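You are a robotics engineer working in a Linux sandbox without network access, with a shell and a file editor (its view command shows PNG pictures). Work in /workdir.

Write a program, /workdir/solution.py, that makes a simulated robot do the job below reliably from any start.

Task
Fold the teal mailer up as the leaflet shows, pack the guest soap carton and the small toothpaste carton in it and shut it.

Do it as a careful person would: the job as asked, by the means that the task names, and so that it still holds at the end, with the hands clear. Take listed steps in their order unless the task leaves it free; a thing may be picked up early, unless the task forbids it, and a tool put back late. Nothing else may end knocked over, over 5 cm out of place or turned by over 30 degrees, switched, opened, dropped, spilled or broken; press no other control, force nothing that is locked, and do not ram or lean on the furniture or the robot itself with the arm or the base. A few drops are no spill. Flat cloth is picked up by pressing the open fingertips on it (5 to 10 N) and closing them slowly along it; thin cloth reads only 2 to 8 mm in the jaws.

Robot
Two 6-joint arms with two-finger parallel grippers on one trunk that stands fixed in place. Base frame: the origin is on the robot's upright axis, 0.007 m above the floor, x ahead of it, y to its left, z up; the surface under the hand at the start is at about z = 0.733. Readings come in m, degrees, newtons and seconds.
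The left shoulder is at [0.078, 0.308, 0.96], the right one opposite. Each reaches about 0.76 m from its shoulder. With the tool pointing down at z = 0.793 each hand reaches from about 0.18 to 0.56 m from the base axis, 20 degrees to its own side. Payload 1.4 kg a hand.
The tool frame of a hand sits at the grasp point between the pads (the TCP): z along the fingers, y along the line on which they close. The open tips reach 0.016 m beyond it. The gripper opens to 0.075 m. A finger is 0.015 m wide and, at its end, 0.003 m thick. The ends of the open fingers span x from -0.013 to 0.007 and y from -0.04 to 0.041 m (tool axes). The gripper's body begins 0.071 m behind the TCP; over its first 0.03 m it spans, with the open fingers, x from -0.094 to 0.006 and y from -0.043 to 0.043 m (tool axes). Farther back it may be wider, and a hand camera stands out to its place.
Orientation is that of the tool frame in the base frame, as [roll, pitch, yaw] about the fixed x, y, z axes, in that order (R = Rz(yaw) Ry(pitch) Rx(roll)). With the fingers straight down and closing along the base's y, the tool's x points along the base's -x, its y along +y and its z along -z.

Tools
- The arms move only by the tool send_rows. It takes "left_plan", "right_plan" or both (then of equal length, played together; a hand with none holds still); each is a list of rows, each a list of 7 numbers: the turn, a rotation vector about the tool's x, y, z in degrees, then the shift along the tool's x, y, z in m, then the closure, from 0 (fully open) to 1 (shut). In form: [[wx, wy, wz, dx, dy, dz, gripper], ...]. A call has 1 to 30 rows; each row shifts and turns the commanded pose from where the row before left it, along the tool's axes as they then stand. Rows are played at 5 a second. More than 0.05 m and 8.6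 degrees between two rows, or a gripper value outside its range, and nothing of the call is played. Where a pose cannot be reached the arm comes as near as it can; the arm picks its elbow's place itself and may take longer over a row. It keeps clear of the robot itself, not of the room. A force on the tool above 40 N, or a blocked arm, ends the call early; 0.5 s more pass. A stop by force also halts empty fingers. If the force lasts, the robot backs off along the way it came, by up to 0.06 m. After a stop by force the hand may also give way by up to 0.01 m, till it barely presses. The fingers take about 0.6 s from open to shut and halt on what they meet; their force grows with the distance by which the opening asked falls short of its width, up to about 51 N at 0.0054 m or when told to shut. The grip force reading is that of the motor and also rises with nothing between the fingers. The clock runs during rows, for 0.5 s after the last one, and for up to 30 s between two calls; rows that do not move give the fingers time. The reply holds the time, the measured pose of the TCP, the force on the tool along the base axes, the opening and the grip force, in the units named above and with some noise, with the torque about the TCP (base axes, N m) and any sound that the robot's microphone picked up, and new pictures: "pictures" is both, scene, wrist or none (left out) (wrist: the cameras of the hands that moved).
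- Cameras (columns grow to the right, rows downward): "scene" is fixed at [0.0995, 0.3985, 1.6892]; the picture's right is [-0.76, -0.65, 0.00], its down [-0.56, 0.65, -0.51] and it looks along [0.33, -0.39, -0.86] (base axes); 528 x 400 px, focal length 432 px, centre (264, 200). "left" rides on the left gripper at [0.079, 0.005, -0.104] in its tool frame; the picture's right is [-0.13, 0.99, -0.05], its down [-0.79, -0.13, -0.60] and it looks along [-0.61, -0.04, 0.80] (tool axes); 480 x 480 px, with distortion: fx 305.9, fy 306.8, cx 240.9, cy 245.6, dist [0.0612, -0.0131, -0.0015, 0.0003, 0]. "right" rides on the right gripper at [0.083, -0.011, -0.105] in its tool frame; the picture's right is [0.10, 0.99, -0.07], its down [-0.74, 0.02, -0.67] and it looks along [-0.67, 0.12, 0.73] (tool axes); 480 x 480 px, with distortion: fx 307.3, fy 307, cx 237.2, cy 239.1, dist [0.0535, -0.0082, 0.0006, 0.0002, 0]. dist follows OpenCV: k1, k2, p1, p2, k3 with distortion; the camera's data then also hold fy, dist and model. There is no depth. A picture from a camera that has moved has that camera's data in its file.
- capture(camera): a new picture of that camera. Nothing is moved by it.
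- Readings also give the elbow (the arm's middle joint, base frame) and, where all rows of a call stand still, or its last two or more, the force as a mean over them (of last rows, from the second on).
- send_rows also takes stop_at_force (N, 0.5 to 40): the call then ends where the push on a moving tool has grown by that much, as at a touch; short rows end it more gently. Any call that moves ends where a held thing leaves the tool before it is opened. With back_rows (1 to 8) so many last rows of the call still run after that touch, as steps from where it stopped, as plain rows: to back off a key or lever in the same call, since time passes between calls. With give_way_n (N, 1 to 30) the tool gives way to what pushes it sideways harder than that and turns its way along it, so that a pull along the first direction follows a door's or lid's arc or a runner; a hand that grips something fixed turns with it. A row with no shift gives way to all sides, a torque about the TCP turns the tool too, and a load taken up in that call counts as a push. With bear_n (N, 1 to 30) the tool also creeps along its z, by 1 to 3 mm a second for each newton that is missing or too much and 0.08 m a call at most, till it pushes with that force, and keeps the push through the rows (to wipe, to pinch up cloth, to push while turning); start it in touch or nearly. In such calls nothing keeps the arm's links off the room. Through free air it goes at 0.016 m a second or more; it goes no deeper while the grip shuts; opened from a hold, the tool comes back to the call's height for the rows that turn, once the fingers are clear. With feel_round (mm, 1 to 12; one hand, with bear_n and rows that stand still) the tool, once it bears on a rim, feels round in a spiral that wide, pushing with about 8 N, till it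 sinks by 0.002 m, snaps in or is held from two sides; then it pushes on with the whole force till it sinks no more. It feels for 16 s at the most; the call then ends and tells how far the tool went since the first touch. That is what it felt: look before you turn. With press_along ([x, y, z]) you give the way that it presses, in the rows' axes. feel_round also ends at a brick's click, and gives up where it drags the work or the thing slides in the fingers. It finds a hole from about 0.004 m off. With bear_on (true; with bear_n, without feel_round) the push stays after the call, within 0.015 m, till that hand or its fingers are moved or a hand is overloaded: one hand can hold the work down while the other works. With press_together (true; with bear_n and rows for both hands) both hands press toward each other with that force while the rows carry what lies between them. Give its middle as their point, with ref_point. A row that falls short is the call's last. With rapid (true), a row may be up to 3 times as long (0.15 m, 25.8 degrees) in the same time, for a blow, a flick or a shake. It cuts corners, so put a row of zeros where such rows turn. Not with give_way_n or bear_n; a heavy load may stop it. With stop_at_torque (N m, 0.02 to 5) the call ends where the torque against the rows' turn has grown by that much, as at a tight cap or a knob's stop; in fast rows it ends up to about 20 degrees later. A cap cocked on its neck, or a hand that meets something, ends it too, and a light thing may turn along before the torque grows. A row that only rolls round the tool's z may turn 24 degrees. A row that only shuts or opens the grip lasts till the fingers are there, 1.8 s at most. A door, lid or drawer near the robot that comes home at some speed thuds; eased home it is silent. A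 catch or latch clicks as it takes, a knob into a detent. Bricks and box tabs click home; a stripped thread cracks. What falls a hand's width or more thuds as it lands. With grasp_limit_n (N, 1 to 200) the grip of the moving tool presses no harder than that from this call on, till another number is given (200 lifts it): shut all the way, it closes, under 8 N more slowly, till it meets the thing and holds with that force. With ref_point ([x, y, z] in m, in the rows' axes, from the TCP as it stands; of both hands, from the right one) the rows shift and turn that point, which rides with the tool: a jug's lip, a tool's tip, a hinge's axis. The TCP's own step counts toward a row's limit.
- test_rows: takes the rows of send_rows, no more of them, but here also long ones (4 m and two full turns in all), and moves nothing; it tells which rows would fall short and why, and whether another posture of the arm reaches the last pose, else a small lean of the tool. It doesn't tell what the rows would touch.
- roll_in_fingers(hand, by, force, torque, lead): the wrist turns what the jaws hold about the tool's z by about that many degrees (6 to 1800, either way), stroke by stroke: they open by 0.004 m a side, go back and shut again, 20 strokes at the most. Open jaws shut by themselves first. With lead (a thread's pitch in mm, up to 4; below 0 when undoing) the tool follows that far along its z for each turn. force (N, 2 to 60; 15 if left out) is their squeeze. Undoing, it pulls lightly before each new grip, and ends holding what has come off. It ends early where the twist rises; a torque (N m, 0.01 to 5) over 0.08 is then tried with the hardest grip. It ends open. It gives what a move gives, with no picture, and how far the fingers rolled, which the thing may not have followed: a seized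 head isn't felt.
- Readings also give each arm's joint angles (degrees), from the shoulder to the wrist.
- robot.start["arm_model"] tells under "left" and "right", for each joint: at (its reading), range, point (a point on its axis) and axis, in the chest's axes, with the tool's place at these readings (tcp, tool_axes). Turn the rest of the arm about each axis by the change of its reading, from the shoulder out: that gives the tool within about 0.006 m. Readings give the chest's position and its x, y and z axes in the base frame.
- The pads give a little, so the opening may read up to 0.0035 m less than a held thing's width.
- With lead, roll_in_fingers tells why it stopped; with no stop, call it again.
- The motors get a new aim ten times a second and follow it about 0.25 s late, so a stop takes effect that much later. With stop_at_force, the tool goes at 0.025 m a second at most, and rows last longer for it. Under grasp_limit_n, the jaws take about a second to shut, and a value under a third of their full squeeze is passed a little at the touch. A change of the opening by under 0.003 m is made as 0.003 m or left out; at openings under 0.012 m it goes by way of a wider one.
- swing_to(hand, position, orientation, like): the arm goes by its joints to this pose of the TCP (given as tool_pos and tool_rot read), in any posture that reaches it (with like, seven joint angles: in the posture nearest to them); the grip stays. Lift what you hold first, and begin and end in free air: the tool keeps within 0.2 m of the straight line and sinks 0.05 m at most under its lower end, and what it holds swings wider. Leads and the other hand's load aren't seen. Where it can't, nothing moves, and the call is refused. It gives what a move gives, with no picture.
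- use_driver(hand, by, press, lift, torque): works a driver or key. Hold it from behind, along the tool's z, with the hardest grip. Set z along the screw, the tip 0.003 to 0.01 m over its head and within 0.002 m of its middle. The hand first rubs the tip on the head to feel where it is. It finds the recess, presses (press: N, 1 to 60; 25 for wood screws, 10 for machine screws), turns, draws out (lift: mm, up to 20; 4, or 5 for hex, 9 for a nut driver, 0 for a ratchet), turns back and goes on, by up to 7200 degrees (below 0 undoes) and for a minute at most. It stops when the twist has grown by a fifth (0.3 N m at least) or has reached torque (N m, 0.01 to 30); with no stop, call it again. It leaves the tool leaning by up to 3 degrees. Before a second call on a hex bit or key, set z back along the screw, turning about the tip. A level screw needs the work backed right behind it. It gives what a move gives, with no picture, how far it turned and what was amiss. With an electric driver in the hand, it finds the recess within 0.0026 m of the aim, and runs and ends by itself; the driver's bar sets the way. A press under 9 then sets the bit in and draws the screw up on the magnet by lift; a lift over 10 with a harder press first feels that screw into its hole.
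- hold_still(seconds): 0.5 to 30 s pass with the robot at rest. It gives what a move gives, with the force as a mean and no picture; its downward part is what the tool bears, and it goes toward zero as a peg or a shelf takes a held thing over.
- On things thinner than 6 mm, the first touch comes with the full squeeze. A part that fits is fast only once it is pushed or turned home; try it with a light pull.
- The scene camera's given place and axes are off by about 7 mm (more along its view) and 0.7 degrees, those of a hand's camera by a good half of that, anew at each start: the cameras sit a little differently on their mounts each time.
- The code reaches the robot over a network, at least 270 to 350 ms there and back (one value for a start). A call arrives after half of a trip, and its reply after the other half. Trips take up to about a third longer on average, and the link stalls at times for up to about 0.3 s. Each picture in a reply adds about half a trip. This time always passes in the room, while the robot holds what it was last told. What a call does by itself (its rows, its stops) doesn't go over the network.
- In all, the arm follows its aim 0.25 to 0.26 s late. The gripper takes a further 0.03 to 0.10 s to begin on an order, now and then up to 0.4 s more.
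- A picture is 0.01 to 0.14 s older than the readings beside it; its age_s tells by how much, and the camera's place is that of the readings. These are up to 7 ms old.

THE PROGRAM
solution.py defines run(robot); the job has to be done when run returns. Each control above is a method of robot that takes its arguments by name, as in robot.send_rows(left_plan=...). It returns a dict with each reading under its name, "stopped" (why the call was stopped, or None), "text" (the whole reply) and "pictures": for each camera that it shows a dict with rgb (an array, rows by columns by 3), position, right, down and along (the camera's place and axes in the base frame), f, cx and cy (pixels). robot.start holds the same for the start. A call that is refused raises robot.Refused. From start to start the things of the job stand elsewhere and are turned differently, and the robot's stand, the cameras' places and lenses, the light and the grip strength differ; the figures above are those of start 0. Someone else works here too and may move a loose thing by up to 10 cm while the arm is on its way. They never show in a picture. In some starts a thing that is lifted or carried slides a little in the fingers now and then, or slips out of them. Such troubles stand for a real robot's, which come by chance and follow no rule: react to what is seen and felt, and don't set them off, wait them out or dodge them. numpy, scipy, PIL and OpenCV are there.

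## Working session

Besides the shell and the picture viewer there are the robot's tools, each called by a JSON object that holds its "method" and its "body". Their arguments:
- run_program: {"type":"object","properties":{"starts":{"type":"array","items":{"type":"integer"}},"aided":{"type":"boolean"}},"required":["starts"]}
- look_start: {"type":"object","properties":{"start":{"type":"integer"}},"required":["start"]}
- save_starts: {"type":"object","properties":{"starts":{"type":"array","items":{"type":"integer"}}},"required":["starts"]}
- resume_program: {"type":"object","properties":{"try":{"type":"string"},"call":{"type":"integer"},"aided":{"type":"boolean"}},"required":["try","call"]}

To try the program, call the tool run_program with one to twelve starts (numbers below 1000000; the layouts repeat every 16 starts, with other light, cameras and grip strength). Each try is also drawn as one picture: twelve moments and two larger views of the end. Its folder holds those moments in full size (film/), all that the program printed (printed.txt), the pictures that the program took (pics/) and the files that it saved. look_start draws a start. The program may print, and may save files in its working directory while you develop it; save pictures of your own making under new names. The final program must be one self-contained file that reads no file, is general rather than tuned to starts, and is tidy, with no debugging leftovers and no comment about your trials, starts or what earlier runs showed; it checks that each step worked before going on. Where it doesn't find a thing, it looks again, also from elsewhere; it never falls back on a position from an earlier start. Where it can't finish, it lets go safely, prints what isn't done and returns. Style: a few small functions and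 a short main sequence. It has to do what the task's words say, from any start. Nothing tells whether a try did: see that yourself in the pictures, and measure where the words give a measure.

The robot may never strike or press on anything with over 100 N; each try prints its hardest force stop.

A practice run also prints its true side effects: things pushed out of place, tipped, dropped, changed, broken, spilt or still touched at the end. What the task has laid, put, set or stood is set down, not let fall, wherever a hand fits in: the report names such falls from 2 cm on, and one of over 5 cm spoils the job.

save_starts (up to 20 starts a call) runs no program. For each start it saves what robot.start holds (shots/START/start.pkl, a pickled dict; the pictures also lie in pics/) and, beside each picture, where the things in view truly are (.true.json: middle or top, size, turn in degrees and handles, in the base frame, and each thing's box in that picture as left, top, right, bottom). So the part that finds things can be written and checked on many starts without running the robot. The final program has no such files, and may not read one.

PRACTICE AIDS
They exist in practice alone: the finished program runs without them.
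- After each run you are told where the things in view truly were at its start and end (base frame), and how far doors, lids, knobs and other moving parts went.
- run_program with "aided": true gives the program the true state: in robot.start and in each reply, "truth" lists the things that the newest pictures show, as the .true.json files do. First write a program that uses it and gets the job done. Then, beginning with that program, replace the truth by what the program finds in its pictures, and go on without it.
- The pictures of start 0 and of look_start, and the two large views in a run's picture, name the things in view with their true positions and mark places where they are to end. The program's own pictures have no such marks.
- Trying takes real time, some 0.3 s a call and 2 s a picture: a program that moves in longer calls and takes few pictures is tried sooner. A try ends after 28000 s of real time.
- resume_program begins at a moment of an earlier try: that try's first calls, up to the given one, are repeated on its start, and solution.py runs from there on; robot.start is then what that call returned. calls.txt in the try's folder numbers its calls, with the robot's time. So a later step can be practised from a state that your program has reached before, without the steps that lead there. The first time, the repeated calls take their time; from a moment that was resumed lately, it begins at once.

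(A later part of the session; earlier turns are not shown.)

{"method": "run_program", "body": {"starts": [1004,230,216,287,225,308,275,290,244,242], "aided": true}}

```text
start 1004: the program ran to its end; ended at 1018 s after 463 calls; force stops 0; side effects: none; picture: runs/099_start1004/film.png
truly, at the start (base frame, m): teal mailer middle [0.437, -0.099, 0.737], turned -102.0 degrees; guest soap carton middle [0.53, 0.239, 0.745], turned 87.0 degrees; teal mailer inside top [0.441, -0.099, 0.738], turned -102.0 degrees; small toothpaste carton middle [0.558, -0.36, 0.745], turned -51.0 degrees; teal mailer left front ear middle [0.376, 0.032, 0.737], turned to -0.0 degrees (shut 90.0, open 0.0); teal mailer left wall top middle [0.47, 0.058, 0.737], turned to 0.0 degrees (shut 90.0, open 0.0); teal mailer left outer wall middle [0.462, 0.024, 0.737], turned to -0.0 degrees (shut 90.0, open 0.0); teal mailer left inner wall middle [0.477, 0.091, 0.737], turned to 0.0 degrees (shut 90.0, open 0.0); teal mailer front wall middle [0.351, -0.08, 0.737], turned to 0.0 degrees (shut 90.0, open 0.0); teal mailer left back ear middle [0.545, -0.004, 0.737], turned to 0.0 degrees (shut 90.0, open 0.0); teal mailer back wall middle [0.523, -0.117, 0.737], turned to -0.0 degrees (shut 90.0, open 0.0); teal mailer right front ear middle [0.328, -0.193, 0.737], turned to -0.0 degrees (shut 90.0, open 0.0); teal mailer right inner wall middle [0.397, -0.289, 0.737], turned to 0.0 degrees (shut 90.0, open 0.0); teal mailer right outer wall middle [0.411, -0.221, 0.737], turned to -0.0 degrees (shut 90.0, open 0.0); teal mailer left lid wing middle [0.629, -0.032, 0.737], turned to 0.0 degrees (shut 90.0, open 0.0); teal mailer right wall top middle [0.404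, -0.255, 0.737], turned to 0.0 degrees (shut 90.0, open 0.0)
truly, at the end (base frame, m): teal mailer middle [0.432, -0.01, 0.737], turned -96.0 degrees; teal mailer right wall top middle [0.422, -0.099, 0.8], turned to 83.6 degrees (shut 90.0, open 0.0); teal mailer left wall top middle [0.442, 0.08, 0.8], turned to 86.4 degrees (shut 90.0, open 0.0); teal mailer right outer wall middle [0.421, -0.103, 0.769], turned to 89.6 degrees (shut 90.0, open 0.0); teal mailer left outer wall middle [0.443, 0.083, 0.769], turned to 89.6 degrees (shut 90.0, open 0.0); teal mailer right inner wall middle [0.422, -0.096, 0.77], turned to 95.7 degrees (shut 90.0, open 0.0); teal mailer lid middle [0.432, -0.01, 0.798], turned to 91.3 degrees (shut 90.0, open 0.0)
truly, parts that move: teal mailer left front ear turns from 90 (shut) to 0 (open) degrees: -0 at the start, -21.9 to 157.8 on the way, 89.5 at the end; teal mailer left wall top turns from 90 (shut) to 0 (open) degrees: 0 at the start, 0 to 99.6 on the way, 86.4 at the end; teal mailer left outer wall turns from 90 (shut) to 0 (open) degrees: -0 at the start, -0 to 90.4 on the way, 89.6 at the end; teal mailer left inner wall turns from 90 (shut) to 0 (open) degrees: 0 at the start, 0 to 105.6 on the way, 92.9 at the end; teal mailer front wall turns from 90 (shut) to 0 (open) degrees: 0 at the start, 0 to 145.9 on the way, 89.3 at the end; teal mailer left back ear turns from 90 (shut) to 0 (open) degrees: 0 at the start, -16.5 to 156.8 on the way, 89.5 at the end; teal mailer back wall turns from 90 (shut) to 0 (open) degrees: -0 at the start, -0 to 143.7 on the way, 91.1 at the end; teal mailer right front ear turns from 90 (shut) to 0 (open) degrees: -0 at the start, -21.9 to 161.8 on the way, 89.5 at the end

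start 230: the program ran to its end; ended at 1010 s after 474 calls; force stops 0; side effects: none; picture: runs/099_start230/film.png
truly, at the start (base frame, m): teal mailer middle [0.465, -0.096, 0.745], turned -54.0 degrees; guest soap carton middle [0.391, 0.38, 0.753], turned -115.0 degrees; teal mailer inside top [0.468, -0.094, 0.747], turned -54.0 degrees; small toothpaste carton middle [0.417, -0.317, 0.754], turned 51.0 degrees; teal mailer left inner wall middle [0.352, 0.062, 0.745], turned to 0.0 degrees (shut 90.0, open 0.0); teal mailer left wall top middle [0.372, 0.034, 0.745], turned to 0.0 degrees (shut 90.0, open 0.0); teal mailer left outer wall middle [0.392, 0.005, 0.745], turned to -0.0 degrees (shut 90.0, open 0.0); teal mailer left front ear middle [0.328, -0.053, 0.745], turned to -0.0 degrees (shut 90.0, open 0.0); teal mailer front wall middle [0.394, -0.147, 0.745], turned to 0.0 degrees (shut 90.0, open 0.0); teal mailer left back ear middle [0.468, 0.048, 0.745], turned to 0.0 degrees (shut 90.0, open 0.0); teal mailer right front ear middle [0.462, -0.24, 0.745], turned to -0.0 degrees (shut 90.0, open 0.0); teal mailer left lid wing middle [0.546, 0.091, 0.745], turned to 0.0 degrees (shut 90.0, open 0.0); teal mailer right outer wall middle [0.538, -0.198, 0.745], turned to -0.0 degrees (shut 90.0, open 0.0); teal mailer back wall middle [0.537, -0.045, 0.745], turned to -0.0 degrees (shut 90.0, open 0.0); teal mailer right wall top middle [0.558, -0.226, 0.745], turned to 0.0 degrees (shut 90.0, open 0.0); teal mailer lid middle [0.607, 0.006, 0.745], turned to -0.0 degrees (shut 90.0, open 0.0)
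truly, at the end (base frame, m): teal mailer middle [0.411, -0.008, 0.745], turned -83.0 degrees; teal mailer right wall top middle [0.422, -0.098, 0.809], turned to 83.2 degrees (shut 90.0, open 0.0); teal mailer right outer wall middle [0.422, -0.101, 0.777], turned to 89.6 degrees (shut 90.0, open 0.0); teal mailer left wall top middle [0.401, 0.081, 0.809], turned to 89.2 degrees (shut 90.0, open 0.0); teal mailer right inner wall middle [0.421, -0.094, 0.778], turned to 96.1 degrees (shut 90.0, open 0.0); teal mailer left outer wall middle [0.4, 0.085, 0.777], turned to 89.6 degrees (shut 90.0, open 0.0); teal mailer right lid wing middle [0.421, -0.084, 0.784], turned to 103.2 degrees (shut 90.0, open 0.0); teal mailer front wall middle [0.355, -0.015, 0.777], turned to 89.3 degrees (shut 90.0, open 0.0); teal mailer lid middle [0.412, -0.008, 0.806], turned to 91.3 degrees (shut 90.0, open 0.0)
truly, parts that move: teal mailer left inner wall turns from 90 (shut) to 0 (open) degrees: 0 at the start, 0 to 103.8 on the way, 90.1 at the end; teal mailer left wall top turns from 90 (shut) to 0 (open) degrees: 0 at the start, 0 to 99.5 on the way, 89.2 at the end; teal mailer left outer wall turns from 90 (shut) to 0 (open) degrees: -0 at the start, -0 to 90.4 on the way, 89.6 at the end; teal mailer left front ear turns from 90 (shut) to 0 (open) degrees: -0 at the start, -25.4 to 163.9 on the way, 89.5 at the end; teal mailer front wall turns from 90 (shut) to 0 (open) degrees: 0 at the start, 0 to 147.1 on the way, 89.3 at the end; teal mailer left back ear turns from 90 (shut) to 0 (open) degrees: 0 at the start, -16.2 to 156 on the way, 89.5 at the end; teal mailer right front ear turns from 90 (shut) to 0 (open) degrees: -0 at the start, -25.4 to 163.8 on the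 way, 89.5 at the end; teal mailer left lid wing turns from 90 (shut) to 0 (open) degrees: 0 at the start, -1.3 to 172 on the way, 103.2 at the end

start 216: the program ran to its end; ended at 970 s after 441 calls; force stops 0; side effects: none; picture: runs/099_start216/film.png
truly, at the start (base frame, m): teal mailer middle [0.43, 0.011, 0.748], turned -99.0 degrees; guest soap carton middle [0.453, 0.277, 0.756], turned 74.0 degrees; teal mailer inside top [0.434, 0.01, 0.75], turned -99.0 degrees; small toothpaste carton middle [0.395, -0.333, 0.756], turned -123.0 degrees; teal mailer left front ear middle [0.362, 0.138, 0.748], turned to -0.0 degrees (shut 90.0, open 0.0); teal mailer front wall middle [0.343, 0.024, 0.748], turned to 0.0 degrees (shut 90.0, open 0.0); teal mailer left outer wall middle [0.449, 0.134, 0.748], turned to -0.0 degrees (shut 90.0, open 0.0); teal mailer left wall top middle [0.455, 0.168, 0.748], turned to 0.0 degrees (shut 90.0, open 0.0); teal mailer right front ear middle [0.326, -0.089, 0.748], turned to -0.0 degrees (shut 90.0, open 0.0); teal mailer left inner wall middle [0.46, 0.202, 0.748], turned to 0.0 degrees (shut 90.0, open 0.0); teal mailer left back ear middle [0.533, 0.11, 0.748], turned to 0.0 degrees (shut 90.0, open 0.0); teal mailer right outer wall middle [0.41, -0.113, 0.748], turned to -0.0 degrees (shut 90.0, open 0.0); teal mailer back wall middle [0.517, -0.003, 0.748], turned to -0.0 degrees (shut 90.0, open 0.0); teal mailer right wall top middle [0.404, -0.147, 0.748], turned to 0.0 degrees (shut 90.0, open 0.0); teal mailer right inner wall middle [0.399, -0.181, 0.748], turned to 0.0 degrees (shut 90.0, open 0.0); teal mailer right back ear middle [0.497, -0.117, 0.748], turned to 0.0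 degrees (shut 90.0, open 0.0)
truly, at the end (base frame, m): teal mailer middle [0.424, 0.002, 0.748], turned -85.0 degrees; teal mailer right wall top middle [0.432, -0.088, 0.812], turned to 83.5 degrees (shut 90.0, open 0.0); teal mailer left wall top middle [0.416, 0.092, 0.811], turned to 89.8 degrees (shut 90.0, open 0.0); teal mailer right outer wall middle [0.432, -0.091, 0.78], turned to 89.6 degrees (shut 90.0, open 0.0); teal mailer left outer wall middle [0.416, 0.095, 0.78], turned to 89.6 degrees (shut 90.0, open 0.0); teal mailer right inner wall middle [0.431, -0.084, 0.781], turned to 95.8 degrees (shut 90.0, open 0.0); teal mailer lid middle [0.424, 0.002, 0.809], turned to 91.4 degrees (shut 90.0, open 0.0); teal mailer back wall middle [0.48, 0.006, 0.78], turned to 91.0 degrees (shut 90.0, open 0.0)
truly, parts that move: teal mailer left front ear turns from 90 (shut) to 0 (open) degrees: -0 at the start, -27.8 to 162.8 on the way, 89.5 at the end; teal mailer front wall turns from 90 (shut) to 0 (open) degrees: 0 at the start, 0 to 148.3 on the way, 89.4 at the end; teal mailer left outer wall turns from 90 (shut) to 0 (open) degrees: -0 at the start, -0 to 90.4 on the way, 89.6 at the end; teal mailer left wall top turns from 90 (shut) to 0 (open) degrees: 0 at the start, 0 to 99.6 on the way, 89.8 at the end; teal mailer right front ear turns from 90 (shut) to 0 (open) degrees: -0 at the start, -27.8 to 164.6 on the way, 89.5 at the end; teal mailer left inner wall turns from 90 (shut) to 0 (open) degrees: 0 at the start, 0 to 109.4 on the way, 89.5 at the end; teal mailer left back ear turns from 90 (shut) to 0 (open) degrees: 0 at the start, -14.2 to 155.6 on the way, 89.5 at the end; teal mailer right outer wall turns from 90 (shut) to 0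 (open) degrees: -0 at the start, -0 to 90.4 on the way, 89.6 at the end

start 287: the program ran to its end; ended at 118 s after 51 calls; force stops 0; side effects: the hand isn't clear of guest soap; picture: runs/099_start287/film.png
truly, at the start (base frame, m): teal mailer middle [0.446, -0.034, 0.746], turned -134.0 degrees; guest soap carton middle [0.571, 0.289, 0.753], turned 164.0 degrees; teal mailer inside top [0.449, -0.037, 0.747], turned -134.0 degrees; small toothpaste carton middle [0.435, -0.338, 0.754], turned 107.0 degrees; teal mailer right inner wall middle [0.311, -0.173, 0.746], turned to 0.0 degrees (shut 90.0, open 0.0); teal mailer right wall top middle [0.334, -0.149, 0.746], turned to 0.0 degrees (shut 90.0, open 0.0); teal mailer right outer wall middle [0.359, -0.124, 0.746], turned to -0.0 degrees (shut 90.0, open 0.0); teal mailer right back ear middle [0.428, -0.177, 0.746], turned to 0.0 degrees (shut 90.0, open 0.0); teal mailer right front ear middle [0.304, -0.056, 0.746], turned to -0.0 degrees (shut 90.0, open 0.0); teal mailer right lid wing middle [0.498, -0.231, 0.746], turned to 0.0 degrees (shut 90.0, open 0.0); teal mailer back wall middle [0.509, -0.095, 0.746], turned to -0.0 degrees (shut 90.0, open 0.0); teal mailer front wall middle [0.383, 0.027, 0.746], turned to 0.0 degrees (shut 90.0, open 0.0); teal mailer lid middle [0.571, -0.155, 0.746], turned to -0.0 degrees (shut 90.0, open 0.0); teal mailer tuck flap middle [0.63, -0.213, 0.746], turned to -0.0 degrees (shut 90.0, open 0.0); teal mailer left back ear middle [0.588, -0.012, 0.746], turned to 0.0 degrees (shut 90.0, open 0.0); teal mailer left outer wall middle [0.533, 0.056, 0.746], turned to -0.0 degrees (shut 90.0, open 0.0)
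truly, at the end (base frame, m): teal mailer middle [0.446, -0.034, 0.746], turned -134.0 degrees; guest soap carton middle [0.576, 0.285, 0.753], turned 165.0 degrees; small toothpaste carton middle [0.435, -0.338, 0.754], turned 107.0 degrees; teal mailer left inner wall middle [0.581, 0.105, 0.746], turned to 0.0 degrees (shut 90.0, open 0.0); teal mailer left wall top middle [0.557, 0.081, 0.746], turned to 0.0 degrees (shut 90.0, open 0.0); teal mailer left front ear middle [0.464, 0.109, 0.746], turned to -0.0 degrees (shut 90.0, open 0.0); teal mailer left outer wall middle [0.533, 0.056, 0.746], turned to -0.0 degrees (shut 90.0, open 0.0); teal mailer left back ear middle [0.588, -0.012, 0.746], turned to 0.0 degrees (shut 90.0, open 0.0); teal mailer right inner wall middle [0.311, -0.173, 0.746], turned to 0.0 degrees (shut 90.0, open 0.0); teal mailer right lid wing middle [0.498, -0.231, 0.746], turned to 0.0 degrees (shut 90.0, open 0.0); teal mailer right back ear middle [0.428, -0.177, 0.746], turned to 0.0 degrees (shut 90.0, open 0.0); teal mailer right wall top middle [0.334, -0.149, 0.746], turned to 0.0 degrees (shut 90.0, open 0.0); teal mailer front wall middle [0.383, 0.027, 0.746], turned to 0.0 degrees (shut 90.0, open 0.0); teal mailer right outer wall middle [0.359, -0.124, 0.746], turned to -0.0 degrees (shut 90.0, open 0.0); teal mailer left lid wing middle [0.644, -0.08, 0.746], turned to 0.0 degrees (shut 90.0, open 0.0); teal mailer back wall middle [0.509, -0.095, 0.746], turned to -0.0 degrees (shut 90.0, open 0.0)
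truly, parts that move: teal mailer right inner wall turns from 90 (shut) to 0 (open) degrees: 0 at the start, 0 to 0 on the way, 0 at the end; teal mailer right wall top turns from 90 (shut) to 0 (open) degrees: 0 at the start, 0 to 0 on the way, 0 at the end; teal mailer right outer wall turns from 90 (shut) to 0 (open) degrees: -0 at the start, -0 to -0 on the way, -0 at the end; teal mailer right back ear turns from 90 (shut) to 0 (open) degrees: 0 at the start, 0 to 0 on the way, 0 at the end; teal mailer right front ear turns from 90 (shut) to 0 (open) degrees: -0 at the start, -0 to -0 on the way, -0 at the end; teal mailer right lid wing turns from 90 (shut) to 0 (open) degrees: 0 at the start, 0 to 0 on the way, 0 at the end; teal mailer back wall turns from 90 (shut) to 0 (open) degrees: -0 at the start, -0 to -0 on the way, -0 at the end; teal mailer front wall turns from 90 (shut) to 0 (open) degrees: 0 at the start, 0 to 0 on the way, 0 at the end
EXC Trouble('a move ended early: ') [('steps', 1724), ('make_room', 935), ('pick', 904), ('_dev_move', 1662), ('move', 256), ('send', 243)]

start 225: the program ran to its end; ended at 683 s after 329 calls; force stops 0; side effects: none; picture: runs/099_start225/film.png
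truly, at the start (base frame, m): teal mailer middle [0.503, 0.091, 0.741], turned -8.0 degrees; guest soap carton middle [0.384, 0.393, 0.75], turned 153.0 degrees; teal mailer inside top [0.504, 0.095, 0.743], turned -8.0 degrees; small toothpaste carton middle [0.527, -0.141, 0.751], turned 20.0 degrees; teal mailer left lid wing middle [0.425, 0.28, 0.741], turned to 0.0 degrees (shut 90.0, open 0.0); teal mailer left back ear middle [0.402, 0.194, 0.741], turned to 0.0 degrees (shut 90.0, open 0.0); teal mailer left inner wall middle [0.311, 0.12, 0.741], turned to 0.0 degrees (shut 90.0, open 0.0); teal mailer left wall top middle [0.345, 0.115, 0.741], turned to 0.0 degrees (shut 90.0, open 0.0); teal mailer left outer wall middle [0.38, 0.11, 0.741], turned to -0.0 degrees (shut 90.0, open 0.0); teal mailer lid middle [0.529, 0.264, 0.741], turned to -0.0 degrees (shut 90.0, open 0.0); teal mailer back wall middle [0.516, 0.178, 0.741], turned to -0.0 degrees (shut 90.0, open 0.0); teal mailer tuck flap middle [0.541, 0.346, 0.741], turned to -0.0 degrees (shut 90.0, open 0.0); teal mailer left front ear middle [0.377, 0.022, 0.741], turned to -0.0 degrees (shut 90.0, open 0.0); teal mailer right lid wing middle [0.633, 0.249, 0.741], turned to 0.0 degrees (shut 90.0, open 0.0); teal mailer front wall middle [0.49, 0.004, 0.741], turned to 0.0 degrees (shut 90.0, open 0.0); teal mailer right back ear middle [0.63, 0.16, 0.741], turned to 0.0 degrees (shut 90.0, open 0.0)
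truly, at the end (base frame, m): teal mailer middle [0.435, -0.002, 0.741], turned -97.0 degrees; guest soap carton middle [0.457, 0.003, 0.753], turned -99.0 degrees; teal mailer inside top [0.438, -0.002, 0.743], turned -97.0 degrees; small toothpaste carton middle [0.518, -0.235, 0.751], turned 8.0 degrees; teal mailer left lid wing middle [0.505, 0.096, 0.86], turned to -0.2 degrees (shut 90.0, open 0.0); teal mailer left wall top middle [0.445, 0.088, 0.805], turned to 81.6 degrees (shut 90.0, open 0.0); teal mailer left outer wall middle [0.446, 0.091, 0.773], turned to 89.6 degrees (shut 90.0, open 0.0); teal mailer left inner wall middle [0.445, 0.084, 0.775], turned to 97.7 degrees (shut 90.0, open 0.0); teal mailer right lid wing middle [0.481, -0.113, 0.86], turned to -1.3 degrees (shut 90.0, open 0.0); teal mailer right wall top middle [0.424, -0.091, 0.805], turned to 82.8 degrees (shut 90.0, open 0.0); teal mailer right outer wall middle [0.423, -0.095, 0.773], turned to 89.6 degrees (shut 90.0, open 0.0); teal mailer front wall middle [0.378, 0.005, 0.773], turned to 89.2 degrees (shut 90.0, open 0.0); teal mailer tuck flap middle [0.494, -0.009, 0.942], turned to 1.0 degrees (shut 90.0, open 0.0); teal mailer lid middle [0.493, -0.009, 0.859], turned to -0.4 degrees (shut 90.0, open 0.0)
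truly, parts that move: teal mailer left lid wing turns from 90 (shut) to 0 (open) degrees: 0 at the start, -0.2 to 0 on the way, -0.2 at the end; teal mailer left back ear turns from 90 (shut) to 0 (open) degrees: 0 at the start, -14.1 to 155.4 on the way, 89.5 at the end; teal mailer left inner wall turns from 90 (shut) to 0 (open) degrees: 0 at the start, 0 to 106.4 on the way, 97.7 at the end; teal mailer left wall top turns from 90 (shut) to 0 (open) degrees: 0 at the start, 0 to 99.3 on the way, 81.6 at the end; teal mailer left outer wall turns from 90 (shut) to 0 (open) degrees: -0 at the start, -0 to 90.4 on the way, 89.6 at the end; teal mailer lid turns from 90 (shut) to 0 (open) degrees: -0 at the start, -1.5 to 1.2 on the way, -0.4 at the end; teal mailer back wall turns from 90 (shut) to 0 (open) degrees: -0 at the start, -0 to 142.8 on the way, 89.2 at the end; teal mailer tuck flap turns from 90 (shut) to 0 (open) degrees: -0 at the start, -0 to 1.2 on the way, 1 at the end
EXC Trouble('a move ended early: stopped in row 16 (right hand): the arm was blocked; the commanded pose is now the measured one') [('steps', 1724), ('<lambda>', 1459), ('pack', 989), ('pick', 894), ('_dev_move', 1662), ('move', 256), ('send', 243)]

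start 308: the program ran to its end; ended at 952 s after 445 calls; force stops 0; side effects: none; picture: runs/099_start308/film.png
truly, at the start (base frame, m): teal mailer middle [0.442, -0.177, 0.747], turned -98.0 degrees; guest soap carton middle [0.471, 0.2, 0.755], turned 47.0 degrees; teal mailer inside top [0.446, -0.178, 0.748], turned -98.0 degrees; small toothpaste carton middle [0.475, -0.546, 0.755], turned -32.0 degrees; teal mailer right inner wall middle [0.414, -0.369, 0.747], turned to 0.0 degrees (shut 90.0, open 0.0); teal mailer right front ear middle [0.34, -0.278, 0.747], turned to -0.0 degrees (shut 90.0, open 0.0); teal mailer right wall top middle [0.419, -0.335, 0.747], turned to 0.0 degrees (shut 90.0, open 0.0); teal mailer right outer wall middle [0.424, -0.301, 0.747], turned to -0.0 degrees (shut 90.0, open 0.0)
truly, at the end (base frame, m): teal mailer middle [0.415, 0.002, 0.747], turned -94.0 degrees; teal mailer right wall top middle [0.409, -0.088, 0.81], turned to 82.5 degrees (shut 90.0, open 0.0); teal mailer left wall top middle [0.422, 0.092, 0.81], turned to 83.6 degrees (shut 90.0, open 0.0); teal mailer right outer wall middle [0.408, -0.091, 0.779], turned to 89.6 degrees (shut 90.0, open 0.0); teal mailer left outer wall middle [0.422, 0.096, 0.779], turned to 89.6 degrees (shut 90.0, open 0.0); teal mailer right inner wall middle [0.409, -0.084, 0.78], turned to 96.8 degrees (shut 90.0, open 0.0); teal mailer right lid wing middle [0.41, -0.074, 0.785], turned to 103.2 degrees (shut 90.0, open 0.0); teal mailer left lid wing middle [0.422, 0.079, 0.785], turned to 103.1 degrees (shut 90.0, open 0.0); teal mailer front wall middle [0.358, 0.006, 0.778], turned to 89.3 degrees (shut 90.0, open 0.0); teal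 mailer lid middle [0.416, 0.002, 0.807], turned to 91.3 degrees (shut 90.0, open 0.0)
truly, parts that move: teal mailer right inner wall turns from 90 (shut) to 0 (open) degrees: 0 at the start, 0 to 108.9 on the way, 96.8 at the end; teal mailer right front ear turns from 90 (shut) to 0 (open) degrees: -0 at the start, -26.4 to 164.1 on the way, 89.5 at the end; teal mailer right wall top turns from 90 (shut) to 0 (open) degrees: 0 at the start, 0 to 99.3 on the way, 82.5 at the end; teal mailer right outer wall turns from 90 (shut) to 0 (open) degrees: -0 at the start, -0 to 90.4 on the way, 89.6 at the end; teal mailer right back ear turns from 90 (shut) to 0 (open) degrees: 0 at the start, -15.1 to 149.8 on the way, 89.5 at the end; teal mailer front wall turns from 90 (shut) to 0 (open) degrees: 0 at the start, 0 to 147.4 on the way, 89.3 at the end; teal mailer back wall turns from 90 (shut) to 0 (open) degrees: -0 at the start, -0 to 143.3 on the way, 91.1 at the end; teal mailer right lid wing turns from 90 (shut) to 0 (open) degrees: 0 at the start, -0.5 to 172 on the way, 103.2 at the end

start 275: the program ran to its end; ended at 962 s after 444 calls; force stops 0; side effects: none; picture: runs/099_start275/film.png
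truly, at the start (base frame, m): teal mailer middle [0.33, 0.088, 0.741], turned -35.0 degrees; guest soap carton middle [0.341, 0.377, 0.749], turned 134.0 degrees; teal mailer inside top [0.332, 0.092, 0.742], turned -35.0 degrees; small toothpaste carton middle [0.429, -0.298, 0.749], turned -176.0 degrees; teal mailer left lid wing middle [0.343, 0.292, 0.741], turned to 0.0 degrees (shut 90.0, open 0.0); teal mailer left back ear middle [0.285, 0.225, 0.741], turned to 0.0 degrees (shut 90.0, open 0.0); teal mailer left inner wall middle [0.171, 0.199, 0.741], turned to 0.0 degrees (shut 90.0, open 0.0); teal mailer left wall top middle [0.199, 0.18, 0.741], turned to 0.0 degrees (shut 90.0, open 0.0); teal mailer tuck flap middle [0.477, 0.3, 0.741], turned to -0.0 degrees (shut 90.0, open 0.0); teal mailer lid middle [0.43, 0.232, 0.741], turned to -0.0 degrees (shut 90.0, open 0.0); teal mailer left outer wall middle [0.227, 0.16, 0.741], turned to -0.0 degrees (shut 90.0, open 0.0); teal mailer right front ear middle [0.375, -0.048, 0.741], turned to -0.0 degrees (shut 90.0, open 0.0)
truly, at the end (base frame, m): teal mailer middle [0.433, 0.002, 0.741], turned -92.0 degrees; teal mailer left wall top middle [0.437, 0.093, 0.804], turned to 93.1 degrees (shut 90.0, open 0.0); teal mailer left outer wall middle [0.437, 0.096, 0.773], turned to 89.6 degrees (shut 90.0, open 0.0); teal mailer right wall top middle [0.43, -0.088, 0.804], turned to 83.0 degrees (shut 90.0, open 0.0); teal mailer left inner wall middle [0.437, 0.089, 0.773], turned to 86.2 degrees (shut 90.0, open 0.0); teal mailer right outer wall middle [0.43, -0.091, 0.773], turned to 89.6 degrees (shut 90.0, open 0.0); teal mailer right lid wing middle [0.431, -0.074, 0.779], turned to 103.1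 degrees (shut 90.0, open 0.0); teal mailer front wall middle [0.376, 0.005, 0.772], turned to 89.3 degrees (shut 90.0, open 0.0); teal mailer lid middle [0.434, 0.002, 0.802], turned to 91.3 degrees (shut 90.0, open 0.0); teal mailer back wall middle [0.489, 0.0, 0.773], turned to 91.1 degrees (shut 90.0, open 0.0)
truly, parts that move: teal mailer left lid wing turns from 90 (shut) to 0 (open) degrees: 0 at the start, -1.3 to 172 on the way, 103 at the end; teal mailer left back ear turns from 90 (shut) to 0 (open) degrees: 0 at the start, -16.7 to 156.1 on the way, 89.5 at the end; teal mailer left inner wall turns from 90 (shut) to 0 (open) degrees: 0 at the start, 0 to 110.8 on the way, 86.2 at the end; teal mailer left wall top turns from 90 (shut) to 0 (open) degrees: 0 at the start, 0 to 98.4 on the way, 93.1 at the end; teal mailer tuck flap turns from 90 (shut) to 0 (open) degrees: -0 at the start, -0 to 133.6 on the way, 88.3 at the end; teal mailer lid turns from 90 (shut) to 0 (open) degrees: -0 at the start, -4.3 to 91.3 on the way, 91.3 at the end; teal mailer left outer wall turns from 90 (shut) to 0 (open) degrees: -0 at the start, -0 to 90.4 on the way, 89.6 at the end; teal mailer right front ear turns from 90 (shut) to 0 (open) degrees: -0 at the start, -25.9 to 162.2 on the way, 89.5 at the end

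start 290: the program ran to its end; ended at 1057 s after 488 calls; force stops 0; side effects: none; picture: runs/099_start290/film.png
truly, at the start (base frame, m): teal mailer middle [0.47, -0.225, 0.75], turned -137.0 degrees; guest soap carton middle [0.525, 0.029, 0.758], turned 96.0 degrees; teal mailer inside top [0.473, -0.228, 0.751], turned -137.0 degrees; small toothpaste carton middle [0.374, -0.641, 0.759], turned -125.0 degrees; teal mailer right inner wall middle [0.329, -0.358, 0.75], turned to 0.0 degrees (shut 90.0, open 0.0); teal mailer right wall top middle [0.354, -0.334, 0.75], turned to 0.0 degrees (shut 90.0, open 0.0); teal mailer right outer wall middle [0.379, -0.311, 0.75], turned to -0.0 degrees (shut 90.0, open 0.0); teal mailer right back ear middle [0.446, -0.367, 0.75], turned to 0.0 degrees (shut 90.0, open 0.0); teal mailer right front ear middle [0.327, -0.241, 0.75], turned to -0.0 degrees (shut 90.0, open 0.0); teal mailer right lid wing middle [0.514, -0.424, 0.75], turned to 0.0 degrees (shut 90.0, open 0.0); teal mailer back wall middle [0.531, -0.289, 0.75], turned to -0.0 degrees (shut 90.0, open 0.0); teal mailer front wall middle [0.41, -0.161, 0.75], turned to 0.0 degrees (shut 90.0, open 0.0); teal mailer lid middle [0.59, -0.351, 0.75], turned to -0.0 degrees (shut 90.0, open 0.0); teal mailer tuck flap middle [0.647, -0.412, 0.75], turned to -0.0 degrees (shut 90.0, open 0.0); teal mailer left back ear middle [0.613, -0.209, 0.75], turned to 0.0 degrees (shut 90.0, open 0.0); teal mailer left outer wall middle [0.561, -0.139, 0.75], turned to -0.0 degrees (shut 90.0, open 0.0)
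truly, at the end (base frame, m): teal mailer middle [0.436, 0.008, 0.75], turned -89.0 degrees; teal mailer right wall top middle [0.437, -0.082, 0.813], turned to 83.7 degrees (shut 90.0, open 0.0); teal mailer left wall top middle [0.434, 0.098, 0.813], turned to 91.3 degrees (shut 90.0, open 0.0); teal mailer right outer wall middle [0.437, -0.085, 0.781], turned to 89.6 degrees (shut 90.0, open 0.0); teal mailer left outer wall middle [0.434, 0.102, 0.781], turned to 89.6 degrees (shut 90.0, open 0.0); teal mailer right inner wall middle [0.437, -0.078, 0.782], turned to 95.6 degrees (shut 90.0, open 0.0); teal mailer lid middle [0.436, 0.008, 0.81], turned to 91.3 degrees (shut 90.0, open 0.0); teal mailer front wall middle [0.379, 0.007, 0.781], turned to 89.3 degrees (shut 90.0, open 0.0); teal mailer back wall middle [0.492, 0.009, 0.781], turned to 91.1 degrees (shut 90.0, open 0.0)
truly, parts that move: teal mailer right inner wall turns from 90 (shut) to 0 (open) degrees: 0 at the start, 0 to 109.8 on the way, 95.6 at the end; teal mailer right wall top turns from 90 (shut) to 0 (open) degrees: 0 at the start, 0 to 99.2 on the way, 83.7 at the end; teal mailer right outer wall turns from 90 (shut) to 0 (open) degrees: -0 at the start, -0 to 90.4 on the way, 89.6 at the end; teal mailer right back ear turns from 90 (shut) to 0 (open) degrees: 0 at the start, -16.9 to 151.9 on the way, 89.5 at the end; teal mailer right front ear turns from 90 (shut) to 0 (open) degrees: -0 at the start, -26.4 to 164.2 on the way, 89.5 at the end; teal mailer right lid wing turns from 90 (shut) to 0 (open) degrees: 0 at the start, 0 to 172 on the way, 103.2 at the end; teal mailer back wall turns from 90 (shut) to 0 (open) degrees: -0 at the start, -0 to 143.8 on the way, 91.1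 at the end; teal mailer front wall turns from 90 (shut) to 0 (open) degrees: 0 at the start, 0 to 147.4 on the way, 89.3 at the end

start 244: the program ran to its end; ended at 923 s after 438 calls; force stops 0; side effects: none; picture: runs/099_start244/film.png
truly, at the start (base frame, m): teal mailer middle [0.442, -0.177, 0.747], turned -98.0 degrees; guest soap carton middle [0.471, 0.2, 0.755], turned 47.0 degrees; teal mailer inside top [0.446, -0.178, 0.748], turned -98.0 degrees; small toothpaste carton middle [0.475, -0.546, 0.755], turned -32.0 degrees; teal mailer right inner wall middle [0.414, -0.369, 0.747], turned to 0.0 degrees (shut 90.0, open 0.0); teal mailer right wall top middle [0.419, -0.335, 0.747], turned to 0.0 degrees (shut 90.0, open 0.0); teal mailer right front ear middle [0.34, -0.278, 0.747], turned to -0.0 degrees (shut 90.0, open 0.0); teal mailer right outer wall middle [0.424, -0.301, 0.747], turned to -0.0 degrees (shut 90.0, open 0.0); teal mailer right back ear middle [0.511, -0.304, 0.747], turned to 0.0 degrees (shut 90.0, open 0.0); teal mailer front wall middle [0.355, -0.164, 0.747], turned to 0.0 degrees (shut 90.0, open 0.0); teal mailer right lid wing middle [0.6, -0.307, 0.747], turned to 0.0 degrees (shut 90.0, open 0.0); teal mailer back wall middle [0.529, -0.19, 0.747], turned to -0.0 degrees (shut 90.0, open 0.0); teal mailer lid middle [0.615, -0.203, 0.747], turned to -0.0 degrees (shut 90.0, open 0.0); teal mailer left front ear middle [0.373, -0.051, 0.747], turned to -0.0 degrees (shut 90.0, open 0.0); teal mailer left outer wall middle [0.46, -0.054, 0.747], turned to -0.0 degrees (shut 90.0, open 0.0); teal mailer left back ear middle [0.545, -0.076, 0.747], turned to 0.0 degrees (shut 90.0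, open 0.0)
truly, at the end (base frame, m): teal mailer middle [0.42, -0.004, 0.747], turned -93.0 degrees; teal mailer right wall top middle [0.415, -0.094, 0.81], turned to 83.2 degrees (shut 90.0, open 0.0); teal mailer left wall top middle [0.424, 0.086, 0.81], turned to 89.7 degrees (shut 90.0, open 0.0); teal mailer right outer wall middle [0.415, -0.097, 0.779], turned to 89.6 degrees (shut 90.0, open 0.0); teal mailer right inner wall middle [0.416, -0.09, 0.78], turned to 96.1 degrees (shut 90.0, open 0.0); teal mailer left outer wall middle [0.424, 0.089, 0.779], turned to 89.6 degrees (shut 90.0, open 0.0); teal mailer lid middle [0.42, -0.004, 0.807], turned to 91.3 degrees (shut 90.0, open 0.0); teal mailer front wall middle [0.363, -0.001, 0.778], turned to 89.3 degrees (shut 90.0, open 0.0)
truly, parts that move: teal mailer right inner wall turns from 90 (shut) to 0 (open) degrees: 0 at the start, 0 to 107.8 on the way, 96.1 at the end; teal mailer right wall top turns from 90 (shut) to 0 (open) degrees: 0 at the start, 0 to 98.3 on the way, 83.2 at the end; teal mailer right front ear turns from 90 (shut) to 0 (open) degrees: -0 at the start, -20.4 to 163.4 on the way, 89.5 at the end; teal mailer right outer wall turns from 90 (shut) to 0 (open) degrees: -0 at the start, -0 to 90.4 on the way, 89.6 at the end; teal mailer right back ear turns from 90 (shut) to 0 (open) degrees: 0 at the start, -18.6 to 153.8 on the way, 89.5 at the end; teal mailer front wall turns from 90 (shut) to 0 (open) degrees: 0 at the start, 0 to 145.3 on the way, 89.3 at the end; teal mailer right lid wing turns from 90 (shut) to 0 (open) degrees: 0 at the start, -1 to 172 on the way, 103.2 at the end; teal mailer back wall turns from 90 (shut) to 0 (open) degrees: -0 at the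 start, -0 to 144.5 on the way, 91.1 at the end

start 242: the program ran to its end; ended at 971 s after 458 calls; force stops 0; side effects: none; picture: runs/099_start242/film.png
truly, at the start (base frame, m): teal mailer middle [0.47, -0.225, 0.75], turned -137.0 degrees; guest soap carton middle [0.525, 0.029, 0.758], turned 96.0 degrees; teal mailer inside top [0.473, -0.228, 0.751], turned -137.0 degrees; small toothpaste carton middle [0.374, -0.641, 0.759], turned -125.0 degrees; teal mailer right inner wall middle [0.329, -0.358, 0.75], turned to 0.0 degrees (shut 90.0, open 0.0); teal mailer right wall top middle [0.354, -0.334, 0.75], turned to 0.0 degrees (shut 90.0, open 0.0); teal mailer right outer wall middle [0.379, -0.311, 0.75], turned to -0.0 degrees (shut 90.0, open 0.0); teal mailer right back ear middle [0.446, -0.367, 0.75], turned to 0.0 degrees (shut 90.0, open 0.0); teal mailer right front ear middle [0.327, -0.241, 0.75], turned to -0.0 degrees (shut 90.0, open 0.0); teal mailer right lid wing middle [0.514, -0.424, 0.75], turned to 0.0 degrees (shut 90.0, open 0.0)
truly, at the end (base frame, m): teal mailer middle [0.423, 0.004, 0.75], turned -87.0 degrees; teal mailer right wall top middle [0.428, -0.086, 0.813], turned to 83.0 degrees (shut 90.0, open 0.0); teal mailer right outer wall middle [0.429, -0.089, 0.781], turned to 89.6 degrees (shut 90.0, open 0.0); teal mailer left wall top middle [0.418, 0.094, 0.813], turned to 88.6 degrees (shut 90.0, open 0.0); teal mailer right inner wall middle [0.428, -0.082, 0.783], turned to 96.3 degrees (shut 90.0, open 0.0); teal mailer right lid wing middle [0.429, -0.072, 0.788], turned to 103.2 degrees (shut 90.0, open 0.0); teal mailer left outer wall middle [0.418, 0.097, 0.781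], turned to 89.6 degrees (shut 90.0, open 0.0); teal mailer left lid wing middle [0.42, 0.081, 0.788], turned to 103.1 degrees (shut 90.0, open 0.0); teal mailer front wall middle [0.366, 0.001, 0.781], turned to 89.3 degrees (shut 90.0, open 0.0); teal mailer lid middle [0.424, 0.004, 0.81], turned to 91.3 degrees (shut 90.0, open 0.0); teal mailer back wall middle [0.479, 0.007, 0.781], turned to 91.1 degrees (shut 90.0, open 0.0)
truly, parts that move: teal mailer right inner wall turns from 90 (shut) to 0 (open) degrees: 0 at the start, 0 to 108 on the way, 96.3 at the end; teal mailer right wall top turns from 90 (shut) to 0 (open) degrees: 0 at the start, 0 to 99 on the way, 83 at the end; teal mailer right outer wall turns from 90 (shut) to 0 (open) degrees: -0 at the start, -0 to 90.4 on the way, 89.6 at the end; teal mailer right back ear turns from 90 (shut) to 0 (open) degrees: 0 at the start, -17.1 to 153.3 on the way, 89.5 at the end; teal mailer right front ear turns from 90 (shut) to 0 (open) degrees: -0 at the start, -23.4 to 162.5 on the way, 89.5 at the end; teal mailer right lid wing turns from 90 (shut) to 0 (open) degrees: 0 at the start, 0 to 172 on the way, 103.2 at the end; teal mailer back wall turns from 90 (shut) to 0 (open) degrees: -0 at the start, -0 to 143.9 on the way, 91.1 at the end; teal mailer front wall turns from 90 (shut) to 0 (open) degrees: 0 at the start, 0 to 146.5 on the way, 89.3 at the end
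```

```bash
cd /workdir; tail -8 runs/099_start287/log.txt | cut -c1-400; tail -5 runs/099_start287/trace.txt; echo; grep -v look runs/099_start225/log.txt | grep -v choose | cut -c1-400; grep -n "px=\|py=\|pick" runs/099_start225/trace.txt | cut -c1-200
```

```text
== ck 1 call 22
[41] soap 0.27[ 22 -19]-89 -0.16x 0.62[ -8 -19]1 0.15x 0.74[-21  -9]6 0.10x 0.07x 0.10x 0.17x 0.21x -0.01x 0.12x
[41] tooth 0.22x -0.09x 0.34x 0.56[-12   8]-7 0.31x 0.63[-5 -2]-2 0.05x 0.91x -0.06x 0.59[  2 -24]3 0.02x 0.55x
[43] soap 0.70[ -4 -16]1
[45] soap 0.65[ -4 -16]1
[47] NOT HELD soap 0.0
   [48] TEXT ["left hand out of reach, approached as far as the arm can: row 1 (row 1: the arm can't take that pose from this posture; short by 0.0 m and 3.0 degrees)"]
EXC Trouble('a move ended early: ') [('steps', 1724), ('make_room', 935), ('pick', 904), ('_dev_move', 1662), ('move', 256), ('send', 243)]
42 pick l-291,-151,73 F-0,-0,0 w75
44 pick l-300,-137,75 F-0,0,-0 w75
46 pick l-307,-122,17 F-1,1,-3 w75
47 pick l-310,-114,17 F-0,-0,-2 w0 sx=576 sy=285
48 pick l-312,-115,19 F-0,0,-3 w75

SEARCH [510.  90. -10.]
== ck 1 call 22
[41] soap -0.25x 0.75x 1.34[11 -6]2 0.79x 1.15[-4 12]-88 0.85x 0.04x 0.52x 1.33[14 12]2 0.65x 1.30[1 4]2 0.81x
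[41] tooth -0.12x 0.47[ 6 -6]0 0.36x 0.51x 0.21x 0.73x 0.18x 0.31x 0.27x 0.52x 0.06x 0.58x
[43] soap 1.25[ 4 -3]2
== ck 2 call 54
SEARCH [408.8 -39.5  -2.3]
require front 89 66/68 back 82 37/41
== ck 3 call 111
== ck 4 call 137
== ck 5 call 232
   [261] TEXT ['heard: click, click']
   [291] TEXT ['heard: click, click']
== ck 6 call 300
[304] soap 1.48[-10   8]2
[322] inside [-8. 22.] [-7. 22. 12.] [222. 111.  10.]
== ck 7 call 323
   [326] TEXT ['the right forearm leant on something, up to 31 N', 'stops so far: 1', 'stopped in row 16 (right hand): the arm was blocked; the commanded pose is now the measured one'] right_tool_pos=[0.3903, -0.4938, 0.887] right_tool_rot=[179.4, -7.1, 124.8] right_force=[2.2, -0.5, 0.7] right_gripper_width=0.0717 right_finger_force=0.1 right_joint angles=[-34.1, 42.8, 0.0, 68.5, 75.0, 86.9, 21.0
EXC Trouble('a move ended early: stopped in row 16 (right hand): the arm was blocked; the commanded pose is now the measured one') [('steps', 1724), ('<lambda>', 1459), ('pack', 989), ('pick', 894), ('_dev_move', 1662), ('move', 256), ('send', 243)]
1:1 survey X=503 Y=91 Z=741 px=527 py=-141 pyaw=20 pz=751 sx=384 sy=393 syaw=153 sz=750 yaw=-8
13:42 pick l-280,-144,74 F0,0,0 w75
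14:44 pick l-282,-159,5 F-0,0,0 w75
15:45 pick l-282,-159,5 F-0,0,-0 w54
27:57 drag l120,-102,90 F-0,-0,1 w0 X=415 Y=-34 px=530 py=-169 pyaw=14 yaw=-2
71:116 carry r32,-60,37 F1,0,-0 w3 X=386 Y=-1 Z=743 front=91 px=513 py=-232 pyaw=2 yaw=-62
79:131 carry r36,-56,37 F0,-0,1 w2 X=434 Y=-4 Z=744 front=88 py=-239 pyaw=9 tilt=2 yaw=-91
163:245 raise_side r213,-4,3 F-1,-0,-1 w0 px=518 py=-235
213:302 pick l-425,-55,70 F0,0,-1 w74
214:303 pick l-425,-55,70 F0,0,-1 w74
215:305 pick l-429,-69,2 F1,-0,0 w74 back=89
216:306 pick l-429,-69,1 F0,-0,1 w53 sx=415
230:326 pick r492,13,130 F11,12,46 w72
```

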